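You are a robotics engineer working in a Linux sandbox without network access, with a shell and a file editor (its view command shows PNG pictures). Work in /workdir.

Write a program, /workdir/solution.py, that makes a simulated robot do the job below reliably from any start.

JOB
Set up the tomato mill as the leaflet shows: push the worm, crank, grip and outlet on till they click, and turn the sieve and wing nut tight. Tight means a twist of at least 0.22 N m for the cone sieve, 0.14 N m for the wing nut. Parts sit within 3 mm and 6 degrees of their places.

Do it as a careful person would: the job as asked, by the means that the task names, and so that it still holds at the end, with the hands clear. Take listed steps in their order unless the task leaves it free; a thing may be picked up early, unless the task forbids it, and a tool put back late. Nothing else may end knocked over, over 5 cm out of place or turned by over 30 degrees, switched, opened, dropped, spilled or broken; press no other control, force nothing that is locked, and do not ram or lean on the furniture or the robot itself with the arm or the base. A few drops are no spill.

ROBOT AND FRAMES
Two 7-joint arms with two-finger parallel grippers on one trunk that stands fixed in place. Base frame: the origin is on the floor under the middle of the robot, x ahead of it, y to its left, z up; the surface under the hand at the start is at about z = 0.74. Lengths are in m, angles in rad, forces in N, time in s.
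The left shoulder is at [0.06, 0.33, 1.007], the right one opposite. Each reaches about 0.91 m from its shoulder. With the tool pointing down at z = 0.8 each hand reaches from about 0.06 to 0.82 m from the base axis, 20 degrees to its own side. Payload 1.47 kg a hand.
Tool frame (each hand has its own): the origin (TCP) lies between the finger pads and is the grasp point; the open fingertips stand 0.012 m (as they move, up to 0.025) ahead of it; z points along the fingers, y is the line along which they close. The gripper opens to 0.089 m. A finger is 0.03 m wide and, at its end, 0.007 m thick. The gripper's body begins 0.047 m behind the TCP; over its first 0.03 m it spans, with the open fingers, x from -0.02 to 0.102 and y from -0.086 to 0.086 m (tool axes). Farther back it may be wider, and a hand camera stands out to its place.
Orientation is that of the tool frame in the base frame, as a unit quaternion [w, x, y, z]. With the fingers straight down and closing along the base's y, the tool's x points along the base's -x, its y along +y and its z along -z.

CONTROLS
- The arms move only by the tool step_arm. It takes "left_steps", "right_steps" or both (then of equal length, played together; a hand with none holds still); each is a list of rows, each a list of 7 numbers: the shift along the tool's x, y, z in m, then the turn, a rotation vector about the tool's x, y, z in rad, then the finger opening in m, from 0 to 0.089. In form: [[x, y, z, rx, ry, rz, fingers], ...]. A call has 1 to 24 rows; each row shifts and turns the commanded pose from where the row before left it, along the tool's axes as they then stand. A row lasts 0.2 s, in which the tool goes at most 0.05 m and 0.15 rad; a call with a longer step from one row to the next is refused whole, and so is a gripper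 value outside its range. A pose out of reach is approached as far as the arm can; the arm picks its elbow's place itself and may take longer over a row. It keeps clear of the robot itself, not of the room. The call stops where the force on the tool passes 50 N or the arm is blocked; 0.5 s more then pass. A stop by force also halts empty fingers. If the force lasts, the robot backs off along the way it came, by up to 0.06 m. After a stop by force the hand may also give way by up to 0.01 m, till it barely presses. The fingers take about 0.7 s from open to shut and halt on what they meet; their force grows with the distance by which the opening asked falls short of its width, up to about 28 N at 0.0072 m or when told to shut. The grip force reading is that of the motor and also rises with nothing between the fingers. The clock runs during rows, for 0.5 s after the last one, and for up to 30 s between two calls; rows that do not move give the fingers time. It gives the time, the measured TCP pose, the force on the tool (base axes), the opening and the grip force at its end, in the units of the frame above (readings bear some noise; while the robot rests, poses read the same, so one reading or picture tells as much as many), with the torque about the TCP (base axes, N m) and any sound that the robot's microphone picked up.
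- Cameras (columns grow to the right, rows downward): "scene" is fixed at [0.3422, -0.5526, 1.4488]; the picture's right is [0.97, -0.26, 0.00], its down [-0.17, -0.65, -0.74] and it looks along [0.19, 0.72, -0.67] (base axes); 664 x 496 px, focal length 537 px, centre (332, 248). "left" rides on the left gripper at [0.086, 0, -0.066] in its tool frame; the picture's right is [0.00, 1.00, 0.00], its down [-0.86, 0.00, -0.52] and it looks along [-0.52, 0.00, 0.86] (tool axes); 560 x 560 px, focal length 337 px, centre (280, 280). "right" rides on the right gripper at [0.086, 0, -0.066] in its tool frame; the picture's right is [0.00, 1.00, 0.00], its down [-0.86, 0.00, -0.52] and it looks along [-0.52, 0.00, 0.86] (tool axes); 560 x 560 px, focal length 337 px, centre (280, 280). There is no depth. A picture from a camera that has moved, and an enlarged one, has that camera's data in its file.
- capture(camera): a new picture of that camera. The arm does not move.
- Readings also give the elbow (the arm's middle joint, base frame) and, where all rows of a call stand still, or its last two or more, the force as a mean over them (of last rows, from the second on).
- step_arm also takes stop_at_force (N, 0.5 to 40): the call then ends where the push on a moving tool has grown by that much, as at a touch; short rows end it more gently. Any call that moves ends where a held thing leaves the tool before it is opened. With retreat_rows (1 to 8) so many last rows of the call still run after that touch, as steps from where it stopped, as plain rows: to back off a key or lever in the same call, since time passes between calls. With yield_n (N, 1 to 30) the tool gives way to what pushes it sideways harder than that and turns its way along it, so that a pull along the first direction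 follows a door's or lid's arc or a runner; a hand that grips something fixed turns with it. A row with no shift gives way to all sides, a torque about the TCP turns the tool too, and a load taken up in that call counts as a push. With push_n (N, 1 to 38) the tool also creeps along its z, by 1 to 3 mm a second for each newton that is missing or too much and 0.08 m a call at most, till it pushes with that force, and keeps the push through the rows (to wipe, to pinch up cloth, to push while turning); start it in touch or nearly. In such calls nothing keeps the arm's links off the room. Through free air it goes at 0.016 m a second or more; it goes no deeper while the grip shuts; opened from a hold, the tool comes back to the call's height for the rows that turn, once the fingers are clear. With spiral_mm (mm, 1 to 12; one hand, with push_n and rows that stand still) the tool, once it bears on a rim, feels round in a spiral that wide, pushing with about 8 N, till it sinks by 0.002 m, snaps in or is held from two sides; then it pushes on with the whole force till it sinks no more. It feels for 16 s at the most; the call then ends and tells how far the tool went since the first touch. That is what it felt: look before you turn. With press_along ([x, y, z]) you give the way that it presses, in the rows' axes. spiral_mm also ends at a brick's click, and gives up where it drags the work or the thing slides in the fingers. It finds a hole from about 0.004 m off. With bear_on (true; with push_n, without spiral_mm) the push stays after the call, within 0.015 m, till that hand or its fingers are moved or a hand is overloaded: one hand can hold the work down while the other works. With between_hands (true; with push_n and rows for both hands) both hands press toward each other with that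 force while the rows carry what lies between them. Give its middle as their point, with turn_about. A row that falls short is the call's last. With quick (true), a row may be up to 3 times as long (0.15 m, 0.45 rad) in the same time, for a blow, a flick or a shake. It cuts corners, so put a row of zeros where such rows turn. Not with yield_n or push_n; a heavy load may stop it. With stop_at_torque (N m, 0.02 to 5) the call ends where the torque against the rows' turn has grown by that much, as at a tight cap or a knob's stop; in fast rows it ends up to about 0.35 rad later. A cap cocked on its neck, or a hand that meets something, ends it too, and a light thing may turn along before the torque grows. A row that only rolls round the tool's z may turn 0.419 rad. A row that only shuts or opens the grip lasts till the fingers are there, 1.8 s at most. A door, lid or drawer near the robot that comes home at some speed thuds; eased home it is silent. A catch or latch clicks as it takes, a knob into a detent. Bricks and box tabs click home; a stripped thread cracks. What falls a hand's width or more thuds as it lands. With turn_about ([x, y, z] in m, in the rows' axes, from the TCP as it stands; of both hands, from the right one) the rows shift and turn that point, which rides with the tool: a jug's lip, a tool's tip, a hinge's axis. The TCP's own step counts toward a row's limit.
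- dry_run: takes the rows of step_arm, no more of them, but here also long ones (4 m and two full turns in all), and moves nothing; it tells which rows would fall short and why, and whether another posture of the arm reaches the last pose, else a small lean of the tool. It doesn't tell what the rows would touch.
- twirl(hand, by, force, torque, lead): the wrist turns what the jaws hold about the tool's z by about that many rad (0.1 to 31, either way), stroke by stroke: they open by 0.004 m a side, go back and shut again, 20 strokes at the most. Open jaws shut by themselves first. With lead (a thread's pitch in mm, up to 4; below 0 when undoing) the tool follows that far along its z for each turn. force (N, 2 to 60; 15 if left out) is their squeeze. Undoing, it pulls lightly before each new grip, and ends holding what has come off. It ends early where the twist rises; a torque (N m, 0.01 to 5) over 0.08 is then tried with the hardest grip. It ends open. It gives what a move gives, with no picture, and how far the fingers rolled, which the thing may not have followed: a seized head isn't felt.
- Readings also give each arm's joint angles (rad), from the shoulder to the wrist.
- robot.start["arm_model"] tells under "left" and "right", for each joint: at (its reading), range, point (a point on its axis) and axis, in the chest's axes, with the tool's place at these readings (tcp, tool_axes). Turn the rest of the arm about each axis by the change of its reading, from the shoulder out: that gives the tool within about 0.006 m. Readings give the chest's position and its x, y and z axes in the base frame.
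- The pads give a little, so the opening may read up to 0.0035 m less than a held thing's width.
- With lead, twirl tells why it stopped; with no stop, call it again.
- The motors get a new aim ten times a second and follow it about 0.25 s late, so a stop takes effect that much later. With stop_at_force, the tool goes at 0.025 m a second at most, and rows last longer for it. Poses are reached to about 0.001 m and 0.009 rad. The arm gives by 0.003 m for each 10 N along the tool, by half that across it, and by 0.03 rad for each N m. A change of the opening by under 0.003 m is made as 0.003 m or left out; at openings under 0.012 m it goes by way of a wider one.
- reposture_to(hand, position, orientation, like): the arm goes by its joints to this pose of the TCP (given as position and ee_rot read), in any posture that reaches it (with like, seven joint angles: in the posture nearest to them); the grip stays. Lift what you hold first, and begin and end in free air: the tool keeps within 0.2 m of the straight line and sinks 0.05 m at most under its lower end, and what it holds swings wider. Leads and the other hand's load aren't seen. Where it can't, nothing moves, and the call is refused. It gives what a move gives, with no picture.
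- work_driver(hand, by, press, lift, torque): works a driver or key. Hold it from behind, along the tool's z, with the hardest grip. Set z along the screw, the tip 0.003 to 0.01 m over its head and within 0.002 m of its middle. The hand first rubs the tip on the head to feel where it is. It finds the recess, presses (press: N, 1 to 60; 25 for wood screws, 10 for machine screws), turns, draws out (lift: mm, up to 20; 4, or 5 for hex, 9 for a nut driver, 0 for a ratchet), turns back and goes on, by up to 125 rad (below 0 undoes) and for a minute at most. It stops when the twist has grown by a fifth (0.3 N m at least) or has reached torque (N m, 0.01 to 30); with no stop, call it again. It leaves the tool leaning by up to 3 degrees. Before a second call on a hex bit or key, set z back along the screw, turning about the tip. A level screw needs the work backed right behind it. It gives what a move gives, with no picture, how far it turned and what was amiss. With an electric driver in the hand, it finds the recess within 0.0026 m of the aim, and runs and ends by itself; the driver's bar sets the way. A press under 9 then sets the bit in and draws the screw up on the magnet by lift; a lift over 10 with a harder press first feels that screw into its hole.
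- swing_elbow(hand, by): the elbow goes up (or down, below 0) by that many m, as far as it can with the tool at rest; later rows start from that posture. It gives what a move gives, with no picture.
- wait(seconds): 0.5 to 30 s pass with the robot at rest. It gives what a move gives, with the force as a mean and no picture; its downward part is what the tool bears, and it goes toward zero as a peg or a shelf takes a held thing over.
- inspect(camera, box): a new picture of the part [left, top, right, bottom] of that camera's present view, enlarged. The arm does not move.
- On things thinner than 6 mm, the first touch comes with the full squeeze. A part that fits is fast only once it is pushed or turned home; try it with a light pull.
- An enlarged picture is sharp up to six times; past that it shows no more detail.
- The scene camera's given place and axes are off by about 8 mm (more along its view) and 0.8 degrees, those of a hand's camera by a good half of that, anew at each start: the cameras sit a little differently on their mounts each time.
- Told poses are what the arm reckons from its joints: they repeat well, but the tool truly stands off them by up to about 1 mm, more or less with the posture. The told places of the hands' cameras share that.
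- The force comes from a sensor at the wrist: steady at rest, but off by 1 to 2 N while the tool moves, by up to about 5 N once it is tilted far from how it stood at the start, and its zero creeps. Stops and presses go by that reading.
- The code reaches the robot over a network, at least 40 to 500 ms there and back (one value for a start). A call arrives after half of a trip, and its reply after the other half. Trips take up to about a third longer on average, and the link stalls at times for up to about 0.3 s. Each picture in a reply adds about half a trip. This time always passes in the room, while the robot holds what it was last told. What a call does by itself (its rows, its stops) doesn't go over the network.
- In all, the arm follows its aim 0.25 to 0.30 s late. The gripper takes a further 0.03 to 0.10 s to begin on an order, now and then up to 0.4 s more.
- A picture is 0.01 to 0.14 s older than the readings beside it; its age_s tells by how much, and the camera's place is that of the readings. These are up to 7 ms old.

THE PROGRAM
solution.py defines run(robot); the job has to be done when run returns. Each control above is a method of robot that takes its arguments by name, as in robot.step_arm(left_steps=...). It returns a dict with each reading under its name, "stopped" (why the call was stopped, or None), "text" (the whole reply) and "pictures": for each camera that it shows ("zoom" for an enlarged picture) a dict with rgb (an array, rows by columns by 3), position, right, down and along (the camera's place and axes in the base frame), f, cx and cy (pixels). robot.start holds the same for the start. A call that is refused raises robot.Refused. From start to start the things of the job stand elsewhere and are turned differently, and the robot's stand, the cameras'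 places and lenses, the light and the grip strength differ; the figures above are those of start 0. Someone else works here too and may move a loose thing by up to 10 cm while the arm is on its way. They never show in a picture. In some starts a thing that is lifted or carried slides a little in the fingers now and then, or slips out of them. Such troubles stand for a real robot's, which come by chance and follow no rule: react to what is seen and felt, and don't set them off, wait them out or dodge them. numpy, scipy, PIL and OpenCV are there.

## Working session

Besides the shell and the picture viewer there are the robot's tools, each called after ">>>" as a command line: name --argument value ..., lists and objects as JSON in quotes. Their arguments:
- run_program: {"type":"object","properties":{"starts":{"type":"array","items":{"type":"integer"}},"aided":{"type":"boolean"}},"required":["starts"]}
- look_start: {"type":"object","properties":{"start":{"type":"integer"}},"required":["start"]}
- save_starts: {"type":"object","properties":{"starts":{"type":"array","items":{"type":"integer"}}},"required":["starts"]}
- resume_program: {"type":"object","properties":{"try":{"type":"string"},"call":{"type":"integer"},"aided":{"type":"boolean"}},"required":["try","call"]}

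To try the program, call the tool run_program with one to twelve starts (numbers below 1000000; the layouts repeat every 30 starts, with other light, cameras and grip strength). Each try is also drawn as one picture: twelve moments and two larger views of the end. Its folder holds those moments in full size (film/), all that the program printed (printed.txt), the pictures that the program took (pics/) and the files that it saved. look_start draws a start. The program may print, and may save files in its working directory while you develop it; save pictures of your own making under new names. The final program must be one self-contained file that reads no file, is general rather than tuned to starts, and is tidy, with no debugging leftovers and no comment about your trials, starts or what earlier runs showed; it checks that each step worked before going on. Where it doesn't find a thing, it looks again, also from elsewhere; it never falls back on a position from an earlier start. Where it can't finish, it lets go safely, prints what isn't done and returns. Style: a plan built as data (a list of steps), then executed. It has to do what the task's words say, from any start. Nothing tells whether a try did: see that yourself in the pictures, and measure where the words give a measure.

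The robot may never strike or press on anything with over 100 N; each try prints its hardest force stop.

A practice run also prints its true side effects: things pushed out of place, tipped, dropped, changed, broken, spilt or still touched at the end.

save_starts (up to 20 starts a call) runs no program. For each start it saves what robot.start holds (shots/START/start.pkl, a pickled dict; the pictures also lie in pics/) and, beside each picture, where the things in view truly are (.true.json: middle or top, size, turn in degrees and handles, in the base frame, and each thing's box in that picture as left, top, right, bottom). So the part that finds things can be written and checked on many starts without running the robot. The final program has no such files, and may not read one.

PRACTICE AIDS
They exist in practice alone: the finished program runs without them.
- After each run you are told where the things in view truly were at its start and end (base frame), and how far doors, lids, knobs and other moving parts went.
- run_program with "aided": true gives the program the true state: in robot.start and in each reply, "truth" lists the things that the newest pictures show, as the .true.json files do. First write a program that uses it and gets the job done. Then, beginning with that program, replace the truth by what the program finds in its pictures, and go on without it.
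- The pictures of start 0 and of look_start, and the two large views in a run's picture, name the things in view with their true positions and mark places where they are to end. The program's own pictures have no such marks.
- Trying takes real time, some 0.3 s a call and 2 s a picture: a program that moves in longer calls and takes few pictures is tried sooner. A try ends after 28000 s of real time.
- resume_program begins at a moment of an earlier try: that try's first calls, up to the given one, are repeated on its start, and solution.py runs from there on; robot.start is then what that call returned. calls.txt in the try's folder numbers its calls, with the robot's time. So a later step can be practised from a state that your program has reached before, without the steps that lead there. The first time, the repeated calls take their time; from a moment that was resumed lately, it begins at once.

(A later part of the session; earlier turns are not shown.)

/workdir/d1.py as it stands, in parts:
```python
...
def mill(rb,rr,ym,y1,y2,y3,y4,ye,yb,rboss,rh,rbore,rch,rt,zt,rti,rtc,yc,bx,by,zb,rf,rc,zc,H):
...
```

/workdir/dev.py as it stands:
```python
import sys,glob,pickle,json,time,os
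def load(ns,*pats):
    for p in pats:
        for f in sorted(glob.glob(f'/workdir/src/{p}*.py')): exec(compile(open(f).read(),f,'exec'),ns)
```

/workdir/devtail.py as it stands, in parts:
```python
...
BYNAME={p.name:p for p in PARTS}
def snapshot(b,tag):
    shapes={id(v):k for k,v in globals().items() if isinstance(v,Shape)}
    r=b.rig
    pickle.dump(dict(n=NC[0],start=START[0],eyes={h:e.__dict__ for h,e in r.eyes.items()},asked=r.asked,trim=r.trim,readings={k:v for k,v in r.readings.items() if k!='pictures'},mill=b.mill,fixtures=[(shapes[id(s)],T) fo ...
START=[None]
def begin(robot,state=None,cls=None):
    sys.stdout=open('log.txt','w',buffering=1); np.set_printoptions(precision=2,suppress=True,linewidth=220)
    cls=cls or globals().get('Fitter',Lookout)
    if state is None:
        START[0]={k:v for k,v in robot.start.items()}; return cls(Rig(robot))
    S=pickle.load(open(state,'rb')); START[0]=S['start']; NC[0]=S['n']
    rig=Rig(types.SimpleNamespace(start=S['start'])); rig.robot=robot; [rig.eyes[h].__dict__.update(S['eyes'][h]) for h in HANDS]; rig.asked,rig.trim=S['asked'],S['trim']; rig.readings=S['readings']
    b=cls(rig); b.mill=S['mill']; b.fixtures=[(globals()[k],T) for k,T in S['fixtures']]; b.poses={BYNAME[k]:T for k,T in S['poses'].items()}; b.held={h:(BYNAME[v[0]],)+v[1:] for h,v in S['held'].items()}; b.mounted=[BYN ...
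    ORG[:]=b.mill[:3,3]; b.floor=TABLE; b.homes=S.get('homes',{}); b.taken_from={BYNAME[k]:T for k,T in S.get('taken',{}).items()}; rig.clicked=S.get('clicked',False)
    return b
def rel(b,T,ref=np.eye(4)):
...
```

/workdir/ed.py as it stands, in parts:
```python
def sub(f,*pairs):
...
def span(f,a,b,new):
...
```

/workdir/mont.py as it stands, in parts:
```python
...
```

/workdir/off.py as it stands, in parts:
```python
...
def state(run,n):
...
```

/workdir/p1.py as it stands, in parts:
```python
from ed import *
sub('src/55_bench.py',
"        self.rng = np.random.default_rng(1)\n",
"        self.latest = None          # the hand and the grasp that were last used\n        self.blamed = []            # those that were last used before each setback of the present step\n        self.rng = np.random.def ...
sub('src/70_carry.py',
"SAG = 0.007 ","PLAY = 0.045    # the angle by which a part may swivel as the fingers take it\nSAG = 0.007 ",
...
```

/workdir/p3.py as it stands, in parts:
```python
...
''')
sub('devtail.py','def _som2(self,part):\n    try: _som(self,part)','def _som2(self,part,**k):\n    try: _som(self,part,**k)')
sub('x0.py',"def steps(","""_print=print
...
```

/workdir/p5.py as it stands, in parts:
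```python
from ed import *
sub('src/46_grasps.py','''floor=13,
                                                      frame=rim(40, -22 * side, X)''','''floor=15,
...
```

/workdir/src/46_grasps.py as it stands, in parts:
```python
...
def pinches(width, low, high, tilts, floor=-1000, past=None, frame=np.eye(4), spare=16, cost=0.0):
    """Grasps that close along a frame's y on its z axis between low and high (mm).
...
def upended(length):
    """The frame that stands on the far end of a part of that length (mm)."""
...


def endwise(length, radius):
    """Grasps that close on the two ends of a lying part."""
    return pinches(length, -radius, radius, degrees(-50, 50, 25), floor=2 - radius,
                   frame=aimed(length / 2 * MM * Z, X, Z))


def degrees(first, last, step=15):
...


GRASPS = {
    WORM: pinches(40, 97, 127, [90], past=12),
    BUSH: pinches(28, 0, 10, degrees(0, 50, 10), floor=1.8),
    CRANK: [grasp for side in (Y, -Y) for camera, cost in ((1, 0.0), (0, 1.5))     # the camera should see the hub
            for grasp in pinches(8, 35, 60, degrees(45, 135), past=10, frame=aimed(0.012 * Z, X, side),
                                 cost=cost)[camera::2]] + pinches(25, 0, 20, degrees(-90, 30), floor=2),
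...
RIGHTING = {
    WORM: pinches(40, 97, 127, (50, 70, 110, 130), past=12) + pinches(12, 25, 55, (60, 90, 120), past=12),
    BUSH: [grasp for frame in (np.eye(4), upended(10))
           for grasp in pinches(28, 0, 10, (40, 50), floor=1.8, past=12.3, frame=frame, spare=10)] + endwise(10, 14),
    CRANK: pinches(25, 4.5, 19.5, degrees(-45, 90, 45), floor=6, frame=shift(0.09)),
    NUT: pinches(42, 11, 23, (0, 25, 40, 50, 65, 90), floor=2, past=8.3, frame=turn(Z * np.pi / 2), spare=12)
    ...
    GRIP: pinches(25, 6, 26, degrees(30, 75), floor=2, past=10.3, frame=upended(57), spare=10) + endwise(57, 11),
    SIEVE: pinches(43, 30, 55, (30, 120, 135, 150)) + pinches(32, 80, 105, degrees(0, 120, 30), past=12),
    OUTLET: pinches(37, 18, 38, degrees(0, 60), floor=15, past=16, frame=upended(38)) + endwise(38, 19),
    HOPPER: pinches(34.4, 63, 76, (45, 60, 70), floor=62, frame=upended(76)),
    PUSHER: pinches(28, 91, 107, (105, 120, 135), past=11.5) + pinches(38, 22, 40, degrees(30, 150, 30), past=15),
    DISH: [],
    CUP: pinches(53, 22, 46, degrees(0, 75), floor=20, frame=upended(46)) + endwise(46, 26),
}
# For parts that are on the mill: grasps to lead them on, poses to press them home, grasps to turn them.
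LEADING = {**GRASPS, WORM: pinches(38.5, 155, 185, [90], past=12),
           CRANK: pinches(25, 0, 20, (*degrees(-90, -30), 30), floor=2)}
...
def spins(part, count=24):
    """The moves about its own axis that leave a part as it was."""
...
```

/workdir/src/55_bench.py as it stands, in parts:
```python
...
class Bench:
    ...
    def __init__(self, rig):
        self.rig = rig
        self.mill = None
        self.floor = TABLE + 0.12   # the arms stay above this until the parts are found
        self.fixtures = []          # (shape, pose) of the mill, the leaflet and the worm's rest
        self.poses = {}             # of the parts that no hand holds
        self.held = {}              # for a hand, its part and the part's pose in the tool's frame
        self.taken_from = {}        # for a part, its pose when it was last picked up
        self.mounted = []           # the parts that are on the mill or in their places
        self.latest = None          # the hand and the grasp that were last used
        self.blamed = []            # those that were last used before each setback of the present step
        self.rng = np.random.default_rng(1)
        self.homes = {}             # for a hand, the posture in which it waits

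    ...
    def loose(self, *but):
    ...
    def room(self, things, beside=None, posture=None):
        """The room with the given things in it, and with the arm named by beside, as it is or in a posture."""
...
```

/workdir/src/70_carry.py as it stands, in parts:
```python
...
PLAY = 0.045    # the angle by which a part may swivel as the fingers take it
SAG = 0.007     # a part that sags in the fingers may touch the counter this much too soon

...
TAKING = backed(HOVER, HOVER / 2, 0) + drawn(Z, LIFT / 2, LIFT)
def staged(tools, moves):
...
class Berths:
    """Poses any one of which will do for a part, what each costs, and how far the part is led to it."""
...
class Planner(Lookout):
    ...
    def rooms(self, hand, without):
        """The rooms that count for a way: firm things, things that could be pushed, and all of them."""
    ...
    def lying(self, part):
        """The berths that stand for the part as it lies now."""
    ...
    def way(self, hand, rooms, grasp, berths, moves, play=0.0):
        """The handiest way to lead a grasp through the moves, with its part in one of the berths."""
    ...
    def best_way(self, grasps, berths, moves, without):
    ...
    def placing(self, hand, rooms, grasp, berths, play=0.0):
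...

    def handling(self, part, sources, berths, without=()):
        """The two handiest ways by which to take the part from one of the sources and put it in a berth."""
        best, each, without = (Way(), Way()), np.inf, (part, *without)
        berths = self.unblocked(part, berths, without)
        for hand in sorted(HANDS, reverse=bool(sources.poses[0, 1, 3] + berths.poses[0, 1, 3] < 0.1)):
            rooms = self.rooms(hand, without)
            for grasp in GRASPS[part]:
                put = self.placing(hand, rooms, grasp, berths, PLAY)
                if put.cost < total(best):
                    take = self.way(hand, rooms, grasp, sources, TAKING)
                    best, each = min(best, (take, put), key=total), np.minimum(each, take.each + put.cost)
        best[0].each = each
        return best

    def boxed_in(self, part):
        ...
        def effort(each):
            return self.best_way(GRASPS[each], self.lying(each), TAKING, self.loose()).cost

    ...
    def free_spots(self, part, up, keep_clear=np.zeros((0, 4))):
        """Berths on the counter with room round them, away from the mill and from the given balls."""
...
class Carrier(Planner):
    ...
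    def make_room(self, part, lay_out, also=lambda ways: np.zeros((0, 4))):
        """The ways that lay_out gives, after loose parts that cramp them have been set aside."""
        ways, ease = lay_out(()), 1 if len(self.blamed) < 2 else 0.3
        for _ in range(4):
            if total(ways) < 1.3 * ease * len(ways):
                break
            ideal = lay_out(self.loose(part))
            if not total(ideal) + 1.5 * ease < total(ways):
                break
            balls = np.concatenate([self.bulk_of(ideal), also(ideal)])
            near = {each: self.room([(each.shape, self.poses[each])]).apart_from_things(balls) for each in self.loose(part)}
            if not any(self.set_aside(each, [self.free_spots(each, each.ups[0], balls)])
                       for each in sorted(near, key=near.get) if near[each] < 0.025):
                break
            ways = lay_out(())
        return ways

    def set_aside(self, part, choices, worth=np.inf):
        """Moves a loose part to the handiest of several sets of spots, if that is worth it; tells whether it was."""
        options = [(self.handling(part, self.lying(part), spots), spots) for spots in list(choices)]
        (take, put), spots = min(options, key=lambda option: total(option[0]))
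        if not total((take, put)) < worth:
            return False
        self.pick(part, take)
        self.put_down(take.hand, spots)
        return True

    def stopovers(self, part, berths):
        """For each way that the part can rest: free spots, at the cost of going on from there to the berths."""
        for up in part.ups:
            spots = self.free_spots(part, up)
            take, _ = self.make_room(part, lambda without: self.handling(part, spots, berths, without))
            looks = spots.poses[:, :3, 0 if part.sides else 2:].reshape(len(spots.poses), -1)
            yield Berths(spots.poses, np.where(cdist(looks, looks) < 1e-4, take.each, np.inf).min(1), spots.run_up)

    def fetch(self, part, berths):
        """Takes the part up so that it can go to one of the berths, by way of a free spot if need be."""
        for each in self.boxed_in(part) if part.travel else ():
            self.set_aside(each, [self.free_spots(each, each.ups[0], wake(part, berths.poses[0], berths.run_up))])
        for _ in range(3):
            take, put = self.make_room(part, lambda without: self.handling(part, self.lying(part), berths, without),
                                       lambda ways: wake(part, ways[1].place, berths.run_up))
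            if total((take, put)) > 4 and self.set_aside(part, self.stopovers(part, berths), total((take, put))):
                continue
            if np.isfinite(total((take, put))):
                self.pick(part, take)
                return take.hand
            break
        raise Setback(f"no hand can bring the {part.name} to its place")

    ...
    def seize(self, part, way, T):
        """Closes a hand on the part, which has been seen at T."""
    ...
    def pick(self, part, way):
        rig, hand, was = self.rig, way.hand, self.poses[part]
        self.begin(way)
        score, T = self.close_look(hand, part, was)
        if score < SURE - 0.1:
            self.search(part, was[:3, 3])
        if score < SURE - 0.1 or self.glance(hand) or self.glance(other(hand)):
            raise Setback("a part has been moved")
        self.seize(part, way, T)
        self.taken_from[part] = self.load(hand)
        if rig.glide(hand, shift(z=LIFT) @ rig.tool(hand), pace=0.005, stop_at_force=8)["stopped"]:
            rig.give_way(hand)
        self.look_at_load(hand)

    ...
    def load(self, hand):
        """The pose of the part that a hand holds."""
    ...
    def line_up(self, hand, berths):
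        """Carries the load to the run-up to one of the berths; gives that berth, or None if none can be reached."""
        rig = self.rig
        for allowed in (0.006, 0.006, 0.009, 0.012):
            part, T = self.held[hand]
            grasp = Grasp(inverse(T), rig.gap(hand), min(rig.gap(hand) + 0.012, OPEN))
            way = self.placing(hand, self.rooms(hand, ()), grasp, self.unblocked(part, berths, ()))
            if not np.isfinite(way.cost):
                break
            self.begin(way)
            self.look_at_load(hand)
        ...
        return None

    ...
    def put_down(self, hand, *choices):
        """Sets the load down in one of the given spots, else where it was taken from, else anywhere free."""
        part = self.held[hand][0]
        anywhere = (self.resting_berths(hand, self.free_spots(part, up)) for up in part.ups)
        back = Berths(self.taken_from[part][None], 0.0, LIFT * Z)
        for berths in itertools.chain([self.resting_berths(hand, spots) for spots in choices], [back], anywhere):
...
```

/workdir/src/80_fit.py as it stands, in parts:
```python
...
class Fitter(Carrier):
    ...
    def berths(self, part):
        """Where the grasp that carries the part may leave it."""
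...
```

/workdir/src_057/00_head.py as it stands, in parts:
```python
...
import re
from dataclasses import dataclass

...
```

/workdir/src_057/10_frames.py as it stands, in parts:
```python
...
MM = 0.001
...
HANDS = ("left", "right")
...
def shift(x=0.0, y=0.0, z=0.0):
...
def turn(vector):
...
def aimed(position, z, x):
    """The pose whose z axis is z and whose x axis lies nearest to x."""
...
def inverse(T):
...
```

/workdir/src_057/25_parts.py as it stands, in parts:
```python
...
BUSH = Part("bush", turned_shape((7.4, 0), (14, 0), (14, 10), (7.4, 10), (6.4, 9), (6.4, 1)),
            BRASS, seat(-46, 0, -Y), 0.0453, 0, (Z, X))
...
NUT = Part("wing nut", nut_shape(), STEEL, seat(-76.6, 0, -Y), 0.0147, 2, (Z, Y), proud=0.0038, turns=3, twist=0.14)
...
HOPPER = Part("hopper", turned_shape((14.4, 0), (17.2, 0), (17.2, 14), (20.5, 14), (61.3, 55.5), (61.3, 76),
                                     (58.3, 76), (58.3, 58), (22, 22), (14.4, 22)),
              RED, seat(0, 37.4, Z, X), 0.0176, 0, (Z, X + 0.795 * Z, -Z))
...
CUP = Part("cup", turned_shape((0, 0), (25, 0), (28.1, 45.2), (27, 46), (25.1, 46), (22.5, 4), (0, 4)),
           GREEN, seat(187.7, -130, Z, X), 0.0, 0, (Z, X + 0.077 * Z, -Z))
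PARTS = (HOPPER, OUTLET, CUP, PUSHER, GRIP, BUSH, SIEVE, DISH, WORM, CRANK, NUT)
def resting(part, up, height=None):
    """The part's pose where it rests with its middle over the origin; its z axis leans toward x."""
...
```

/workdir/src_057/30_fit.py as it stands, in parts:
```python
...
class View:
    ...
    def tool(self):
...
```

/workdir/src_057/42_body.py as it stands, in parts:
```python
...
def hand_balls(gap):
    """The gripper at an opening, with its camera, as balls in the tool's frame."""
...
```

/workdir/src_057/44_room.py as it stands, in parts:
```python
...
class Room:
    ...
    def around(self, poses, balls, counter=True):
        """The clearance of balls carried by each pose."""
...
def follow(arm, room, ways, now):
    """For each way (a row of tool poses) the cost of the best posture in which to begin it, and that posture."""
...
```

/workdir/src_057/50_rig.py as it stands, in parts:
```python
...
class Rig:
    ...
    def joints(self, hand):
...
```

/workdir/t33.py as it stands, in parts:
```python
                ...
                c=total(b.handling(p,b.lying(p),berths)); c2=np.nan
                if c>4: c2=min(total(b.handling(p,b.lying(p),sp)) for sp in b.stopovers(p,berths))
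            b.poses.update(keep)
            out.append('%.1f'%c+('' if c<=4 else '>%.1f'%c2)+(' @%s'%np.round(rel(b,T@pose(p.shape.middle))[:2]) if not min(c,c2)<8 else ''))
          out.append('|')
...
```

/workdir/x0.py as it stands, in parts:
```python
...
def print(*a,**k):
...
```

```bash
cd /workdir && cat > t35.py <<'E'
from off import *; from off import _desc
b=state('060_start28',39)
print([rel(b,T) for s,T in b.fixtures])
for g in GRASPS[NUT]:
    tools=staged(b.lying(NUT).poses@g.tool,TAKING)[:1]
    out=[np.round(1000*b.room([f]).around(tools,hand_balls(g.opening),counter=False).min(1),0) for f in b.fixtures[:2]]
    R=[follow(b.rig.arms[h],b.rooms(h,b.loose())[2],tools,b.rig.joints(h))[0] for h in HANDS]
    print(tools[0,0,:3,2],tools[0,0,:3,0],out,R)
E
python t35.py
```

```text
[array([0., 0., 0., 0., 0., 0.]), array([ 141.85,   51.5 , -128.98,   -0.  ,    0.07,   -2.31]), array([-228.9 ,  137.51, -129.89,    0.  ,    0.  ,   83.02])]
[-0.67  0.37 -0.64] [ 0.56 -0.31 -0.77] [array([32.], dtype=float32), array([-40.], dtype=float32)] [array([inf]), array([inf])]
[-0.67  0.37 -0.64] [-0.56  0.31  0.77] [array([32.], dtype=float32), array([-40.], dtype=float32)] [array([inf]), array([inf])]
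[-0.56  0.31 -0.77] [ 0.67 -0.37 -0.64] [array([30.], dtype=float32), array([-15.], dtype=float32)] [array([inf]), array([inf])]
[-0.56  0.31 -0.77] [-0.67  0.37  0.64] [array([24.], dtype=float32), array([-15.], dtype=float32)] [array([inf]), array([inf])]
[-0.44  0.24 -0.87] [ 0.76 -0.42 -0.5 ] [array([28.], dtype=float32), array([-18.], dtype=float32)] [array([inf]), array([inf])]
[-0.44  0.24 -0.87] [-0.76  0.42  0.5 ] [array([3.], dtype=float32), array([9.], dtype=float32)] [array([inf]), array([inf])]
[-0.3   0.17 -0.94] [ 0.82 -0.46 -0.34] [array([27.], dtype=float32), array([-19.], dtype=float32)] [array([inf]), array([inf])]
[-0.3   0.17 -0.94] [-0.82  0.46  0.34] [array([-15.], dtype=float32), array([24.], dtype=float32)] [array([inf]), array([inf])]
[-0.15  0.08 -0.98] [ 0.86 -0.48 -0.17] [array([13.], dtype=float32), array([-4.], dtype=float32)] [array([0.54]), array([inf])]
[-0.15  0.08 -0.98] [-0.86  0.48  0.17] [array([-22.], dtype=float32), array([36.], dtype=float32)] [array([0.63]), array([inf])]
[ 0.  0. -1.] [ 0.87 -0.49  0.  ] [array([-5.], dtype=float32), array([14.], dtype=float32)] [array([0.5]), array([inf])]
[ 0.  0. -1.] [-0.87  0.49 -0.  ] [array([-23.], dtype=float32), array([35.], dtype=float32)] [array([0.52]), array([inf])]
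[ 0.15 -0.08 -0.98] [ 0.86 -0.48  0.17] [array([-16.], dtype=float32), array([34.], dtype=float32)] [array([inf]), array([inf])]
[ 0.15 -0.08 -0.98] [-0.86  0.48 -0.17] [array([-22.], dtype=float32), array([34.], dtype=float32)] [array([inf]), array([inf])]
[ 0.3  -0.17 -0.94] [ 0.82 -0.46  0.34] [array([-29.], dtype=float32), array([33.], dtype=float32)] [array([inf]), array([inf])]
[ 0.3  -0.17 -0.94] [-0.82  0.46 -0.34] [array([-29.], dtype=float32), array([33.], dtype=float32)] [array([inf]), array([inf])]
[ 0.44 -0.24 -0.87] [ 0.76 -0.42  0.5 ] [array([-40.], dtype=float32), array([33.], dtype=float32)] [array([inf]), array([inf])]
[ 0.44 -0.24 -0.87] [-0.76  0.42 -0.5 ] [array([-40.], dtype=float32), array([33.], dtype=float32)] [array([inf]), array([inf])]
[ 0.56 -0.31 -0.77] [ 0.67 -0.37  0.64] [array([-40.], dtype=float32), array([34.], dtype=float32)] [array([inf]), array([inf])]
[ 0.56 -0.31 -0.77] [-0.67  0.37 -0.64] [array([-40.], dtype=float32), array([34.], dtype=float32)] [array([inf]), array([inf])]
[ 0.67 -0.37 -0.64] [ 0.56 -0.31  0.77] [array([-40.], dtype=float32), array([36.], dtype=float32)] [array([inf]), array([inf])]
[ 0.67 -0.37 -0.64] [-0.56  0.31 -0.77] [array([-40.], dtype=float32), array([36.], dtype=float32)] [array([inf]), array([inf])]
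```

View /workdir/runs/060_start28/pics/000_scene.png

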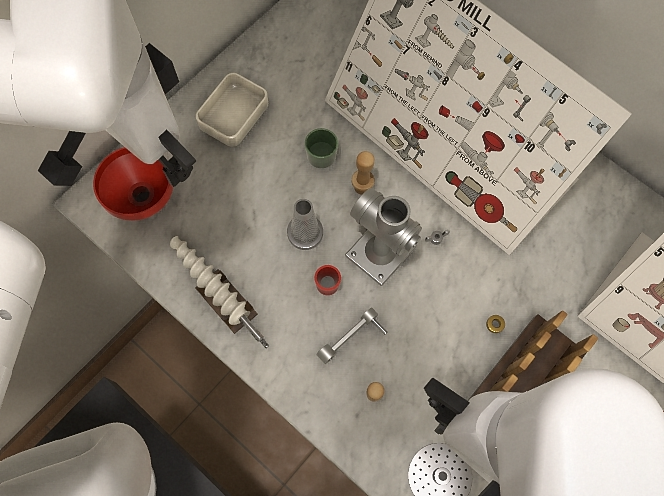

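```bash
cd /workdir && grep -l "left the tool\|left the fingers" runs/*/log.txt | while read f; do echo $f $(grep -m1 "left the tool" $f | cut -c1-110) '|' $(grep -m1 "left the fingers" $f | cut -c1-90); done; sed -n 1,169p src/32_find.py | grep -n "def freedom" -A32
```

```text
runs/015_start0/log.txt 127 t=250.0 step_arm r p=[ -9.86 -170.48 -60.17] F=[0.1 0.4 0.1] M=[-0.03 0.02 -0.02] g=0.0/22.8 STOP |
runs/025_start0/log.txt 275 t=446.2 step_arm r {'turn_about': [-0.00663, -0.00145, -0.00365], 'stop_at_torque': 0.15} p=[ -1.07 -9 |
runs/027_start0/log.txt 277 t=444.9 step_arm r {'turn_about': [-0.00485, 0.00016, 0.00484], 'stop_at_torque': 0.15} p=[ -5.81 -10 |
runs/035_start0/log.txt 434 t=764.5 reposture_to r p=[-169.6 -31.91 4.05] F=[ 0.5 -0.2 0.8] M=[0.01 0.06 0.01] g=0.0/16.1 d |
runs/043_start0/log.txt 670 t=1142.6 step_arm l p=[-211.77 -43.64 19.14] F=[ 0.3 -1.2 0.7] M=[0.09 0.07 0.07] g=0.0/18.3 STO | stand the pusher in the hopper: the pusher left the fingers
runs/053_start3/log.txt 421 t=773.2 reposture_to l p=[-145.7 -18.71 -56.93] F=[-0.2 0.3 -0.4] M=[-0.02 -0.03 0. ] g=0.0/19. |
runs/054_start4/log.txt 126 t=194.2 reposture_to r p=[ -37.76 -126.77 19.68] F=[ 0.1 -2.1 0.8] M=[ 0.02 -0.05 -0.06] g=0.0/22. |
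runs/056_start4/log.txt 680 t=946.2 reposture_to l p=[-238.83 74.28 56.42] F=[0.5 1.1 1.8] M=[-0.19 0.21 -0.05] g=0.0/15.7 d |
runs/057_start11/log.txt 262 t=526.5 step_arm r p=[ -7.24 -105.82 4.86] F=[2.1 1.8 1. ] M=[ 0.05 -0.03 0.03] g=19.6/28.1 STO |
runs/057_start14/log.txt 273 t=542.5 step_arm r p=[ -8.54 -106.16 3.9 ] F=[ 1.1 2. -0.3] M=[ 0.04 -0.25 -0.31] g=19.5/28.0 |
runs/057_start4/log.txt 474 t=799.4 reposture_to r p=[-178.93 -128.76 -61.62] F=[-0.5 -0.1 -0.1] M=[ 0.03 -0.06 -0.01] g=0.0/16. |
runs/057_start5/log.txt 133 t=271.4 reposture_to r p=[ 72.1 -17.45 49.93] F=[-0.6 0.5 0.1] M=[-0.08 -0.08 -0.01] g=0.0/21.9 d |
runs/057_start7/log.txt 295 t=533.6 step_arm r p=[ -8.06 -105.6 4.28] F=[-0.8 -0.6 0.3] M=[0.01 0.04 0.04] g=19.6/27.9 STO |
runs/058_start18/log.txt 326 t=593.3 step_arm r p=[ -7.24 -107.7 4.51] F=[-0.2 -0.1 1.3] M=[ 0.13 -0.13 -0.06] g=19.5/27.8 |
runs/058_start23/log.txt 267 t=483.4 step_arm r p=[ -7.62 -106.92 5.07] F=[ 0.7 -0.7 2.7] M=[-0.03 0.09 0.09] g=19.5/28.1 |
runs/060_start13/log.txt 142 t=255.5 step_arm r {'stop_at_force': 8} p=[-241.07 -146.67 -71.81] F=[-0.4 -0.9 0.1] M=[ 0.14 -0.02 | slide the bush on the shaft: the bush left the fingers
runs/060_start24/log.txt 359 t=667.3 reposture_to l p=[ -82.28 -155.42 -62.64] F=[1.4 0.3 0.3] M=[ 0.01 0.2 -0.02] g=0.0/14.2 d |
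162:def freedom(part, T):
163-    """How far a resting part may be from where it seems to be, in each of six ways."""
164-    if abs(T[2, 2]) > 0.999:
165-        return 0.005, 0.005, 0.0003, 1e-4, 1e-4, 0.2 if part.sides else 1e-4
166-    lean = {WORM: 0.03, CRANK: 0.002}.get(part, 0.05)
167-    return 0.005, 0.005, 0.002 if part is WORM else 0.0007, lean, lean, 0.2
168-
169-
```

```bash
cd /workdir && for r in 043_start0 056_start4 057_start4 060_start24 053_start3 057_start5 060_start13; do echo == $r; grep -m1 -B14 "left the tool" runs/$r/log.txt | grep -v TRUTH | grep -E "pick|load|step_arm|reposture" | sed -e 's/F=.*g=/g=/' -e 's/like=.*//' -e 's/\(left\|right\) joints.*//' | cut -c1-150 | tail -7; done
```

```text
== 043_start0
    659 t=1130.0 reposture_to l  p=[-146.24  -34.85  127.79] g=18.7/0.0 dq 0.06  
    660 t=1131.2 reposture_to l  p=[-227.09  -69.32   31.57] g=18.7/0.0 dq 0.01  
    662 t=1133.5 step_arm l  p=[-227.59  -70.02   31.88] g=44.0/0.1   
    667 t=1136.6 step_arm l  p=[-224.41  -63.72   20.72] g=44.0/0.0   
    668 t=1139.2 step_arm l {'stop_at_force': 5} p=[-211.79  -43.48  -20.76] g=44.0/0.1   
    669 t=1140.8 step_arm l  p=[-211.69  -43.48  -20.56] g=27.5/28.1   
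    670 t=1142.6 step_arm l  p=[-211.77  -43.64   19.14] g=0.0/18.3  STOP 
== 056_start4
    674 t=938.7 reposture_to l  p=[-299.97   35.42  -13.32] g=23.9/27.9 dq 0.01 
    675 t=940.5 reposture_to l  p=[-291.31  -34.56   38.38] g=23.9/27.8 dq 0.03 
    676 t=941.5 reposture_to l  p=[-271.58  -10.84   81.41] g=23.9/28.2 dq 0.00 
    677 t=942.4 reposture_to l  p=[-295.58   -9.13   86.51] g=23.9/27.7 dq 0.04 
    678 t=943.3 reposture_to l  p=[-302.11  -53.23   91.35] g=23.9/28.0 dq 0.02 
    679 t=945.0 reposture_to l  p=[-256.06    0.3   116.32] g=23.9/27.6 dq 0.03 
    680 t=946.2 reposture_to l  p=[-238.83   74.28   56.42] g=0.0/15.7 dq 0.01 
== 057_start4
    468 t=782.8 step_arm r {'push_n': 4.899307988622817, 'press_along': [0.9907092054792062, -0.00221397770162184, 0.135979294311658], 'yield_n': 2} p
    469 t=790.1 step_arm r {'push_n': 5.899307988622817, 'press_along': [0.9915461444771635, -0.002510943212561598, 0.12973025297383417], 'spiral_mm':
    470 t=793.0 step_arm r {'yield_n': 3} p=[ -10.24 -167.41  -79.16] g=23.9/27.8   
    471 t=794.7 reposture_to r  p=[  -6.23 -173.61  -78.46] g=23.9/27.7 dq 0.01 
    472 t=795.8 reposture_to r  p=[ -16.13 -172.91  -70.85] g=23.9/28.5 dq 0.03 
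    473 t=797.3 reposture_to r  p=[ -89.67 -197.03   -5.89] g=23.9/27.9 dq 0.05 
    474 t=799.4 reposture_to r  p=[-178.93 -128.76  -61.62] g=0.0/16.7 dq 0.15 
== 060_start24
    353 t=655.6 step_arm l  p=[-190.06 -112.69  -53.74] g=41.2/0.0   
    354 t=658.3 step_arm l {'stop_at_force': 5} p=[-191.51 -108.41 -102.93] g=41.2/0.0   
    355 t=659.6 step_arm l  p=[-191.51 -108.41 -102.83] g=23.9/27.8   
    356 t=662.2 step_arm l {'stop_at_force': 8} p=[-191.05 -108.67  -63.13] g=23.9/27.9   
[357] load grip 0.8050924315103948 change in tool [ 0.32 -0.08 -1.06 -0.06 -0.14 -0.02] middle [-191.43 -120.43  -77.61]
    358 t=665.6 reposture_to l  p=[-104.87 -146.6   -73.73] g=23.9/27.6 dq 0.03 
    359 t=667.3 reposture_to l  p=[ -82.28 -155.42  -62.64] g=0.0/14.2 dq 0.04 
== 053_start3
    417 t=763.8 reposture_to l  p=[-163.55  -53.14  -61.76] g=24.1/28.4 dq 0.05 
    418 t=766.8 reposture_to l  p=[-127.82   -6.39  -46.73] g=24.1/27.7 dq 0.03 
    419 t=769.8 reposture_to l  p=[-164.25  -53.34  -61.36] g=24.1/28.2 dq 0.04 
    420 t=771.3 reposture_to l  p=[-155.68  -32.73  -60.54] g=24.1/27.6 dq 0.04 
    421 t=773.2 reposture_to l  p=[-145.7   -18.71  -56.93] g=0.0/19.2 dq 1.24 
== 057_start5
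    122 t=256.4 reposture_to r  p=[ 67.37 -83.79 -19.33] g=39.2/0.0 dq 0.00 
    128 t=260.9 step_arm r  p=[ 65.61 -80.66 -30.25] g=39.2/0.1   
    129 t=263.5 step_arm r {'stop_at_force': 5} p=[ 59.4  -70.99 -76.37] g=39.2/0.2   
    130 t=264.9 step_arm r  p=[ 59.6  -71.09 -76.67] g=24.8/27.9   
    131 t=267.5 step_arm r {'stop_at_force': 8} p=[ 59.52 -71.66 -36.57] g=24.8/27.4   
[132] load grip 0.891438090181994 change in tool [-2.24 -0.09  0.33 -0.27  1.08 -0.01] middle [ 57.38 -67.11 -61.37]
    133 t=271.4 reposture_to r  p=[ 72.1  -17.45  49.93] g=0.0/21.9 dq 0.03 
== 060_start13
    130 t=239.5 reposture_to l  p=[-240.57  283.23  278.91] g=50.4/0.1 dq 0.03 
    132 t=242.1 step_arm r  p=[-246.85 -333.25  258.26] g=43.9/0.0   
    133 t=245.4 reposture_to r  p=[-281.02 -134.46  -55.72] g=43.9/0.1 dq 0.06 
    139 t=249.6 step_arm r  p=[-270.75 -137.97  -64.16] g=43.9/0.1   
    140 t=252.3 step_arm r {'stop_at_force': 5} p=[-241.23 -146.67 -101.11] g=43.9/0.1   
    141 t=253.4 step_arm r  p=[-241.13 -147.07 -101.11] g=28.1/27.6   
    142 t=255.5 step_arm r {'stop_at_force': 8} p=[-241.07 -146.67  -71.81] g=0.0/22.2  STOP 
```

```bash
cd /workdir && cat ed.py | head -20; head -15 src/00_head.py; python - <<'E'
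from ed import *
f='src/46_grasps.py'
sub(f,"frame=aimed(length / 2 * MM * Z, X, Z))","frame=aimed(length / 2 * MM * Z, X, Y))")
sub(f,"pinches(40, 97, 127, (50, 70, 110, 130), past=12) + pinches(12, 25, 55, (60, 90, 120), past=12)","pinches(40, 97, 127, (70, 110, 130), past=12) + pinches(12, 25, 55, (90, 120), past=12)")
sub(f,"(30, 120, 135, 150))","(30, 120))")
sub(f,"""    CUP: pinches(53, 22, 46, degrees(0, 75), floor=20, frame=upended(46)) + endwise(46, 26),
}
""","""    CUP: pinches(53, 22, 46, degrees(0, 75), floor=20, frame=upended(46)) + endwise(46, 26),
}
SHIFTING = {part: GRASPS[part] + [replace(grasp, cost=1.0) for grasp in RIGHTING[part]] for part in PARTS}
""")
sub('src/00_head.py',"import dataclass","import dataclass, replace")
f='src/70_carry.py'
sub(f,"def handling(self, part, sources, berths, without=()):","def handling(self, part, sources, berths, without=(), grasps=GRASPS):")
sub(f,"            for grasp in GRASPS[part]:\n","            for grasp in grasps[part]:\n")
sub(f,"self.best_way(GRASPS[each], self.lying(each)","self.best_way(SHIFTING[each], self.lying(each)")
sub(f,"[(self.handling(part, self.lying(part), spots), spots) for","[(self.handling(part, self.lying(part), spots, (), SHIFTING), spots) for")
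sub(f,"np.where(cdist(looks, looks) < 1e-4, take.each, np.inf).min(1), spots.run_up)","np.where(cdist(looks, looks) < 1e-4, take.each, np.inf).min(1, initial=DETOUR),\n                         spots.run_up)")
sub(f,"SAG = 0.007 ","DETOUR = 8      # the cost of a spot from which a part has to be set down once more\nSAG = 0.007 ")
sub(f,"""        for _ in range(3):
            take, put = self.make_room""","""        for _ in range(4):
            take, put = self.make_room""")
sub(f,"""        self.seize(part, way, T)
        self.taken_from[part] = self.load(hand)
""","""        self.spun[part] = inverse(self.poses[part]) @ way.place
        self.seize(part, way, T)
        self.taken_from[part] = self.load(hand)
""")
sub(f,"""        part, T = self.held[hand]
        square = 0 if part.sides else np.arctan2(T[1, 0], T[1, 1])
        rolls = np.array([turn(Z * (square + half)) for half in ([0] if part.sides == 1 else (0, np.pi))])
""","""        part = self.held[hand][0]
        rolls = spins(part, 2) @ inverse(self.spun[part])
""")
sub('src/55_bench.py',"""        self.mounted = []  ""","""        self.spun = {}              # and how its grasp was then turned about its axis
        self.mounted = []  """)
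sub('devtail.py',"taken={p.name:T","spun={p.name:T for p,T in b.spun.items()},taken={p.name:T")
sub('devtail.py',"b.taken_from={","b.spun={BYNAME[k]:T for k,T in S.get('spun',{}).items()}; b.taken_from={")
sub('t33.py',"b.handling(p,b.lying(p),sp))","b.handling(p,b.lying(p),sp,(),SHIFTING))")
sub('t33.py',"min(c,c2)<8","min(c,c2)<16")
E
python t34.py; (python t33.py 1 16 17 > /tmp/a1.txt &  python t33.py 2 18 19 > /tmp/a2.txt; wait); cat /tmp/a1.txt /tmp/a2.txt
```

```text
def sub(f,*pairs):
    f='/workdir/'+f; s=open(f).read()
    for a,b in zip(pairs[::2],pairs[1::2]):
        assert s.count(a)==1,(f,s.count(a),a)
        s=s.replace(a,b)
    open(f,'w').write(s)
def span(f,a,b,new):
    f='/workdir/'+f; s=open(f).read(); i=s.index(a); j=s.index(b,i+1) if b else len(s)
    open(f,'w').write(s[:i]+new+s[j:])
"""Sets up the tomato mill in the order of its leaflet."""
import contextlib
import functools
import itertools
import re
from dataclasses import dataclass

import cv2
import numpy as np
from scipy import ndimage
from scipy.sparse.csgraph import dijkstra
from scipy.spatial import cKDTree
from scipy.spatial.distance import cdist
from scipy.spatial.transform import Rotation

G worm 2 
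G bush 12 
G crank 46 
G wing nut 22 
G grip 20 
G sieve 10 
G outlet 20 
G hopper 10 
G pusher 22 
G dish 50 44:5/+1/1 45:5/+1/1 48:5/+1/1 49:5/+1/1
G cup 18 
R worm 10 
R bush 18 
R crank 8 
R wing nut 16 
R grip 18 
R sieve 14 
R outlet 20 
R hopper 6 
R pusher 16 
R dish 0 
R cup 22 
L worm 2 
L crank 12 
Still running in the background as job /tmp/bash_jobs.1000/326c7c72e49b (pid 11670).
```

```bash
cd /workdir && sed -n 20,152p src/50_rig.py; cat /tmp/a1.txt /tmp/a2.txt
```

```text
    def call(self, control, **arguments):
        try:
            reply = getattr(self.robot, control)(**arguments)
        except self.robot.Refused as refusal:
            raise Setback(f"{control} was refused: {refusal}") from None
        self.readings.update(reply)
        for sound in re.findall("snap|click|pop", str(reply.get("heard"))):
            self.clicked = sound != "pop"
        return reply

    def joints(self, hand):
        return np.array(self.readings[hand + "_joint angles"])

    def gap(self, hand):
        return round(float(np.clip(self.readings[hand + "_finger_gap"], 0, OPEN)), 4)

    def force(self, hand):
        return np.array(self.readings[hand + "_contact_force"])

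    def torque(self, hand):
        return np.array(self.readings[hand + "_wrist_torque"])

    def told(self, hand):
        rotation = Rotation.from_quat(np.roll(self.readings[hand + "_ee_rot"], -1)).as_matrix()
        return pose(self.readings[hand + "_position"], rotation)

    def tool(self, hand):
        return self.trim[hand] @ self.told(hand)

    def rest(self):
        """Lets the arms come to rest in free air, and notes what their sensors read there."""
        self.call("wait", seconds=0.5)
        self.idle = {hand: self.force(hand) for hand in HANDS}

    def rows(self, hand, steps, **options):
        rows = [[*map(float, step), float(self.asked[hand])] for step in steps]
        return self.call("step_arm", **{hand + "_steps": rows}, **options)

    def glide(self, hand, *goals, pace=0.02, spin=0.1, **options):
        """Moves the tool straight through the goals, by pace (m) and spin (rad) a row at most."""
        poses = [self.tool(hand)]
        for goal in goals:
            poses += between(poses[-1], goal, pace, spin)
        steps = [untwist(inverse(a) @ b) for a, b in zip(poses, poses[1:])]
        for first in range(0, len(steps), 24):
            reply = self.rows(hand, steps[first:first + 24], **options)
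            if reply["stopped"]:
                break
        return reply

    def arrive(self, hand, goal, **options):
        """Glides to a goal in free air, and makes up for what the arm falls short."""
        for _ in range(3):
            distance, angle = apart(self.tool(hand), goal)
            if distance < 1.1 * MM and angle < 0.012 or self.glide(hand, goal, **options)["stopped"]:
                break

    def bearing(self, hand, direction, force):
        """The options with which rows bear along a direction with a force."""
        return dict(push_n=float(np.clip(force - self.idle[hand] @ direction, 1, 38)),
                    press_along=(direction @ self.tool(hand)[:3, :3]).tolist())

    def push(self, hand, direction, force, rows, **options):
        return self.rows(hand, [np.zeros(6)] * rows, **self.bearing(hand, direction, force), **options)

    def twisting(self, hand, T):
        """The torque on the tool about the z axis of a pose."""
        return (self.torque(hand) + np.cross(self.tool(hand)[:3, 3] - T[:3, 3], self.force(hand))) @ T[:3, 2]

    def grip(self, hand, opening):
        self.asked[hand] = min(max(opening, 0.0), OPEN)
        return self.rows(hand, [np.zeros(6)])

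    def give_way(self, hand):
        """Backs a hand away from whatever presses on it."""
        push = self.force(hand) - self.idle[hand]
        if np.linalg.norm(push) > 4:
            self.glide(hand, pose(unit(push) * 0.008) @ self.tool(hand), pace=0.004)

    def leg(self, hand, q, room, balls):
        """Goes straight by the joints to a posture in one move; gives None if that is too far for one.

        The tool sways on long legs, so they have to be short where the balls that ride with it pass near
        things. The tightest legs, and short ones that the robot refuses, are felt along row by row.
        """
        now = self.joints(hand)
        tools = self.arms[hand].tcp(np.linspace(now, q, 21))
        places = tools[:, :3, 3]
        bend = np.linalg.norm(places - np.linspace(places[0], places[-1], 21), axis=1).max()
        dip, span = places[[0, -1], 2].min() - places[:, 2].min(), np.abs(q - now).max()
        swayed = tools[2:-2, None] @ np.array([turn(axis * min(0.16 * span, 0.3)) for axis in (X, Y, -X, -Y)])
        clearance = room.around(swayed, np.vstack([balls, WRIST]) if span > 0.4 else balls).min()
        if bend < 0.15 and dip < 0.035 and clearance > (0.014 if span > 0.4 else 0.006):
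            quaternion = np.roll(Rotation.from_matrix(tools[-1, :3, :3]).as_quat(), 1)
            with contextlib.suppress(Setback):
                return self.call("reposture_to", hand=hand, position=(places[-1] - self.eyes[hand].offset).tolist(),
                                 orientation=quaternion.tolist(), like=q.tolist())
        return None if span > 0.4 else self.glide(hand, *tools[10::10], pace=0.005, spin=0.04, stop_at_force=8)

    def swing(self, hand, q, room, balls):
        """Goes straight by the joints to a posture, in as few legs as will do."""
        for _ in range(30):
            now = self.joints(hand)
            for share in 0.5 ** np.arange(6):
                reply = self.leg(hand, now + share * (q - now), room, balls)
                if reply:
                    break
            if reply["stopped"]:
                self.give_way(hand)
                raise Setback(f"the {hand} arm stopped on its way: {reply['stopped']}")
            if share == 1:
                return
        raise Setback(f"the {hand} arm does not come into the posture that it needs")

    def picture(self, hand, point=None, radius=None):
        """The hand camera's whole view, or the part of it round a point; None if the point is out of view."""
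        eye = self.eyes[hand]
        if point is None:
            picture = self.call("capture", camera=hand)["pictures"][hand]
        else:
            x, y, z = apply(inverse(self.tool(hand) @ eye.mount), point)
            middle = np.array([x, y]) / max(z, 0.01) * eye.f + eye.centre
            half = int(np.clip(radius / max(z, 0.01) * eye.f, eye.size / 12, eye.size / 2))
            if (np.abs(middle - eye.size / 2) > (eye.size + half) / 2).any():
                return None
            left, top = np.clip(middle - half, 0, eye.size - 2 * half).astype(int).tolist()
            reply = self.call("inspect", camera=hand, box=[left, top, left + 2 * half, top + 2 * half])
            picture = reply["pictures"]["zoom"]
        view = View(picture, eye, self.gap(hand))
        self.trim[hand] = view.tool @ inverse(self.told(hand))
        return view


16 worm 0.3 0.3 |
16 bush 0.7 0.8 | inf>9.7 inf>10.0 |
16 crank 1.2 1.2 | 0.8 0.8 | 0.6 0.7 |
16 wing nut inf>3.2 inf>1.9 | inf>9.8 inf>3.2 |
16 grip inf>1.4 inf>1.3 | inf>1.6 inf>2.8 | inf>2.9 inf>2.9 |
16 sieve 0.3 0.5 | 0.1 inf>inf @[ -8. 100.] |
16 outlet 0.4 0.3 | 0.9 inf>2.2 | inf>1.8 inf>1.9 |
16 hopper 0.1 0.1 | 0.3 0.1 | inf>9.2 inf>9.3 |
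16 pusher inf>inf @[ 23. 114.] 0.1 | inf>inf @[ 36. 107.] inf>1.3 |
18 worm 0.2 inf>inf @[-208.   74.] |
18 bush 0.8 0.8 | inf>10.0 inf>inf @[ 35. -56.] |
18 crank 1.6 inf>2.7 | 1.0 3.4 | inf>1.7 inf>1.6 |
18 wing nut inf>inf @[ 26. -84.] 1.5 | inf>3.3 inf>9.9 |
18 grip inf>1.1 inf>1.1 | inf>1.2 1.4 | inf>2.6 inf>3.1 |
18 sieve 0.3 0.3 | inf>inf @[-13. 103.] 0.2 |
18 outlet 0.3 0.2 | 0.3 0.1 | inf>1.7 inf>1.8 |
18 hopper 0.1 0.1 | 0.1 0.2 | inf>9.2 inf>11.8 |
18 pusher 0.3 0.1 | inf>2.6 inf>inf @[ 20. 186.] |
```

```bash
cd /workdir && kill -- -$(cat /tmp/bash_jobs.1000/326c7c72e49b/pid); cat > t35.py <<'E'
from off import *; from off import _desc
for p,up,k in ((BUSH,X,1),(HOPPER,-Z,7),(NUT,Y,3)):
    L=open(f'runs/058_start16/log.txt').read(); ns=[int(n) for n in re.findall(r'\[ *(\d+)\] SNAPSHOT [a-z ]* done',L)]
    b=state('058_start16',ns[k]); [b.poses.pop(e) for e in b.loose(p)]
    b.poses[p]=shift(*(b.mill[:2,3]+(-0.2,0)))@turn(Z*2)@resting(p,up)
    for g in SHIFTING[p][len(GRASPS[p]):]:
        out=[]
        for h in HANDS:
            R=b.rooms(h,(p,)); out.append('%.1f'%b.way(h,R,g,b.lying(p),TAKING).cost+' -> '+' '.join('%.1f'%b.placing(h,R,g,b.free_spots(p,u),PLAY).cost for u in p.ups))
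        print(p.name,g.tool[:3,2],g.tool[:3,0],g.tool[:3,3]*1000,out)
E
python t35.py
```

```text
bush [-0.64  0.   -0.77] [-0.77  0.    0.64] [14.22  0.   29.4 ] ['inf -> 1.0 inf', 'inf -> 1.0 inf']
bush [-0.64  0.   -0.77] [ 0.77  0.   -0.64] [14.22  0.   29.4 ] ['4.0 -> 1.0 1.1', '1.4 -> 1.1 1.1']
bush [-0.77  0.   -0.64] [-0.64  0.    0.77] [15.3   0.   28.32] ['inf -> 1.1 1.0', 'inf -> 1.2 1.1']
bush [-0.77  0.   -0.64] [ 0.64  0.   -0.77] [15.3   0.   28.32] ['3.3 -> inf 1.1', '1.7 -> inf 1.1']
bush [-0.64  0.    0.77] [-0.77  0.   -0.64] [ 14.22   0.   -19.4 ] ['inf -> inf inf', 'inf -> inf inf']
bush [-0.64  0.    0.77] [ 0.77 -0.    0.64] [ 14.22   0.   -19.4 ] ['inf -> inf 1.1', '1.0 -> inf 1.1']
bush [-0.77  0.    0.64] [-0.64  0.   -0.77] [ 15.3    0.   -18.32] ['1.4 -> inf 1.0', '1.1 -> inf 1.1']
bush [-0.77  0.    0.64] [ 0.64 -0.    0.77] [ 15.3    0.   -18.32] ['1.6 -> inf 1.1', '1.0 -> inf 1.1']
bush [-0.64  0.77  0.  ] [-0.77 -0.64  0.  ] [14.57 -9.3   5.  ] ['0.7 -> inf inf', '0.9 -> inf inf']
bush [-0.64  0.77  0.  ] [0.77 0.64 0.  ] [14.57 -9.3   5.  ] ['0.8 -> inf 1.1', '0.9 -> inf 1.2']
bush [-0.91  0.42  0.  ] [-0.42 -0.91  0.  ] [15.94 -4.92  5.  ] ['0.8 -> inf 1.0', '0.9 -> inf 1.1']
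bush [-0.91  0.42  0.  ] [0.42 0.91 0.  ] [15.94 -4.92  5.  ] ['0.8 -> inf 1.0', '0.9 -> inf 1.1']
bush [-1.  0.  0.] [-0. -1.  0.] [12.81 -0.    5.  ] ['0.9 -> inf 1.0', '1.1 -> inf 1.1']
bush [-1.  0.  0.] [0. 1. 0.] [12.81 -0.    5.  ] ['1.0 -> inf 1.0', '1.1 -> inf 1.1']
bush [-0.91 -0.42  0.  ] [ 0.42 -0.91  0.  ] [15.94  4.92  5.  ] ['0.8 -> inf 1.0', '0.9 -> inf 1.1']
bush [-0.91 -0.42  0.  ] [-0.42  0.91  0.  ] [15.94  4.92  5.  ] ['0.8 -> inf 1.0', '0.9 -> inf 1.1']
bush [-0.64 -0.77  0.  ] [ 0.77 -0.64  0.  ] [14.57  9.3   5.  ] ['0.7 -> inf 1.1', '0.9 -> inf 1.2']
bush [-0.64 -0.77  0.  ] [-0.77  0.64  0.  ] [14.57  9.3   5.  ] ['0.8 -> inf inf', '0.9 -> inf inf']
hopper [-0.71  0.    0.71] [-0.71  0.   -0.71] [  6.05   0.   -12.87] ['0.7 -> inf inf 0.8', '0.6 -> inf inf 0.9']
hopper [-0.71  0.    0.71] [ 0.71 -0.    0.71] [  6.05   0.   -12.87] ['0.6 -> inf inf 0.8', '0.7 -> inf inf 1.0']
hopper [-0.87  0.    0.5 ] [-0.5   0.   -0.87] [  8.21   0.   -10.56] ['0.7 -> inf inf 0.8', '0.6 -> inf inf 1.0']
hopper [-0.87  0.    0.5 ] [ 0.5  -0.    0.87] [  8.21   0.   -10.56] ['0.6 -> inf inf 0.9', '0.7 -> inf inf 1.1']
hopper [-0.94  0.    0.34] [-0.34  0.   -0.94] [ 9.71  0.   -8.23] ['0.8 -> inf inf 0.9', '1.0 -> inf inf 1.1']
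hopper [-0.94  0.    0.34] [ 0.34 -0.    0.94] [ 9.71  0.   -8.23] ['0.9 -> inf inf 1.3', '0.9 -> inf inf 1.4']
wing nut [ 0.  0. -1.] [-0. -1. -0.] [ 0.    7.7  28.63] ['inf -> 0.8 inf', 'inf -> 0.8 inf']
wing nut [ 0.  0. -1.] [-0.  1.  0.] [ 0.    7.7  28.63] ['inf -> 0.8 inf', 'inf -> 0.8 inf']
wing nut [-0.   -0.42 -0.91] [-0.   -0.91  0.42] [ 0.   14.87 28.87] ['inf -> 1.0 inf', 'inf -> 1.0 inf']
wing nut [-0.   -0.42 -0.91] [-0.    0.91 -0.42] [ 0.   14.87 28.87] ['inf -> 1.0 1.2', 'inf -> 1.0 1.2']
wing nut [-0.   -0.64 -0.77] [-0.   -0.77  0.64] [ 0.   17.51 28.75] ['inf -> 1.0 inf', 'inf -> 1.0 inf']
wing nut [-0.   -0.64 -0.77] [-0.    0.77 -0.64] [ 0.   17.51 28.75] ['3.4 -> 1.0 1.1', '1.1 -> 1.0 1.1']
wing nut [-0.   -0.77 -0.64] [-0.   -0.64  0.77] [ 0.   18.45 27.81] ['2.6 -> 1.1 1.1', '1.3 -> 1.0 1.0']
wing nut [-0.   -0.77 -0.64] [-0.    0.64 -0.77] [ 0.   18.45 27.81] ['2.7 -> inf 1.0', '1.2 -> inf 1.0']
wing nut [-0.   -0.91 -0.42] [-0.   -0.42  0.91] [ 0.   18.57 25.17] ['2.8 -> 1.2 1.0', '1.0 -> 1.2 1.0']
wing nut [-0.   -0.91 -0.42] [-0.    0.42 -0.91] [ 0.   18.57 25.17] ['2.9 -> inf 1.0', '0.9 -> inf 1.0']
wing nut [-0. -1. -0.] [-0. -0.  1.] [ 0.   15.33 18.  ] ['0.9 -> inf 1.0', '1.0 -> inf 0.9']
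wing nut [-0. -1. -0.] [-0.  0. -1.] [ 0.   15.33 18.  ] ['0.9 -> inf 1.0', '0.8 -> inf 0.9']
wing nut [-0.   -0.71  0.71] [-0.   -0.71 -0.71] [ 0.   18.07  8.77] ['1.6 -> inf inf', '1.0 -> inf inf']
wing nut [-0.   -0.71  0.71] [0.   0.71 0.71] [ 0.   18.07  8.77] ['1.6 -> inf 1.1', '1.1 -> inf 1.1']
wing nut [-0.   -0.91  0.42] [-0.   -0.42 -0.91] [ 0.   18.57 12.08] ['1.0 -> inf 1.0', '0.9 -> inf 1.0']
wing nut [-0.   -0.91  0.42] [0.   0.42 0.91] [ 0.   18.57 12.08] ['1.0 -> inf 1.0', '1.0 -> inf 1.0']
```

```bash
cd /workdir && python - <<'E'
from ed import *
f='src/70_carry.py'
span(f,"    def stopovers(","    def fetch(",'''    def stopovers(self, part, berths):
        """For each way that the part can rest: free spots, at the cost of going on from there to the berths."""
        choices = []
        for up in part.ups:
            spots = self.free_spots(part, up)
            take, _ = self.make_room(part, lambda without: self.handling(part, spots, berths, without))
            if choices and not np.isfinite(take.cost):
                take, _ = self.handling(part, spots, choices[-1], (), SHIFTING)
            looks = spots.poses[:, :3, 0 if part.sides else 2:].reshape(len(spots.poses), -1)
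            onward = np.where(cdist(looks, looks) < 1e-4, take.each, np.inf).min(1, initial=DETOUR)
            choices.append(Berths(spots.poses, onward + 0.1 * spots.costs, spots.run_up))
        return choices

''')
sub(f,"spots, (), SHIFTING), spots) for spots in list(choices)]","spots, (), SHIFTING), spots) for spots in choices]")
sub(f,"DETOUR = 8      # the cost of a spot from which a part has to be set down once more","DETOUR = 8      # the cost of a spot from which no way on is known yet")
sub('src/46_grasps.py',"(45, 60, 70), floor=62, frame=upended(76))","(45, 60, 70, 80), floor=62, past=12, frame=upended(76))")
sub('t35.py',"((BUSH,X,1),(HOPPER,-Z,7),(NUT,Y,3))","((HOPPER,-Z,7),)")
E
python t34.py | grep hopper; python t35.py
```

```text
G hopper 10 
R hopper 8 
hopper [-0.71  0.    0.71] [-0.71  0.   -0.71] [ 14.87   0.   -12.87] ['0.7 -> inf inf 0.8', '0.6 -> inf inf 0.9']
hopper [-0.71  0.    0.71] [ 0.71 -0.    0.71] [ 14.87   0.   -12.87] ['0.6 -> inf inf 0.8', '0.7 -> inf inf 1.0']
hopper [-0.87  0.    0.5 ] [-0.5   0.   -0.87] [ 15.62   0.   -10.56] ['0.7 -> inf inf 0.8', '0.6 -> inf inf 1.0']
hopper [-0.87  0.    0.5 ] [ 0.5  -0.    0.87] [ 15.62   0.   -10.56] ['0.6 -> inf inf 0.9', '0.7 -> inf inf 1.1']
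hopper [-0.94  0.    0.34] [-0.34  0.   -0.94] [15.22  0.   -8.23] ['0.8 -> inf inf 0.9', '1.0 -> inf inf 1.1']
hopper [-0.94  0.    0.34] [ 0.34 -0.    0.94] [15.22  0.   -8.23] ['0.9 -> inf inf 1.3', '0.9 -> inf inf 1.4']
hopper [-0.98  0.    0.17] [-0.17  0.   -0.98] [14.12  0.   -5.35] ['0.9 -> inf inf 0.9', '1.1 -> inf inf 1.2']
hopper [-0.98  0.    0.17] [ 0.17 -0.    0.98] [14.12  0.   -5.35] ['inf -> inf inf inf', 'inf -> inf inf inf']
```

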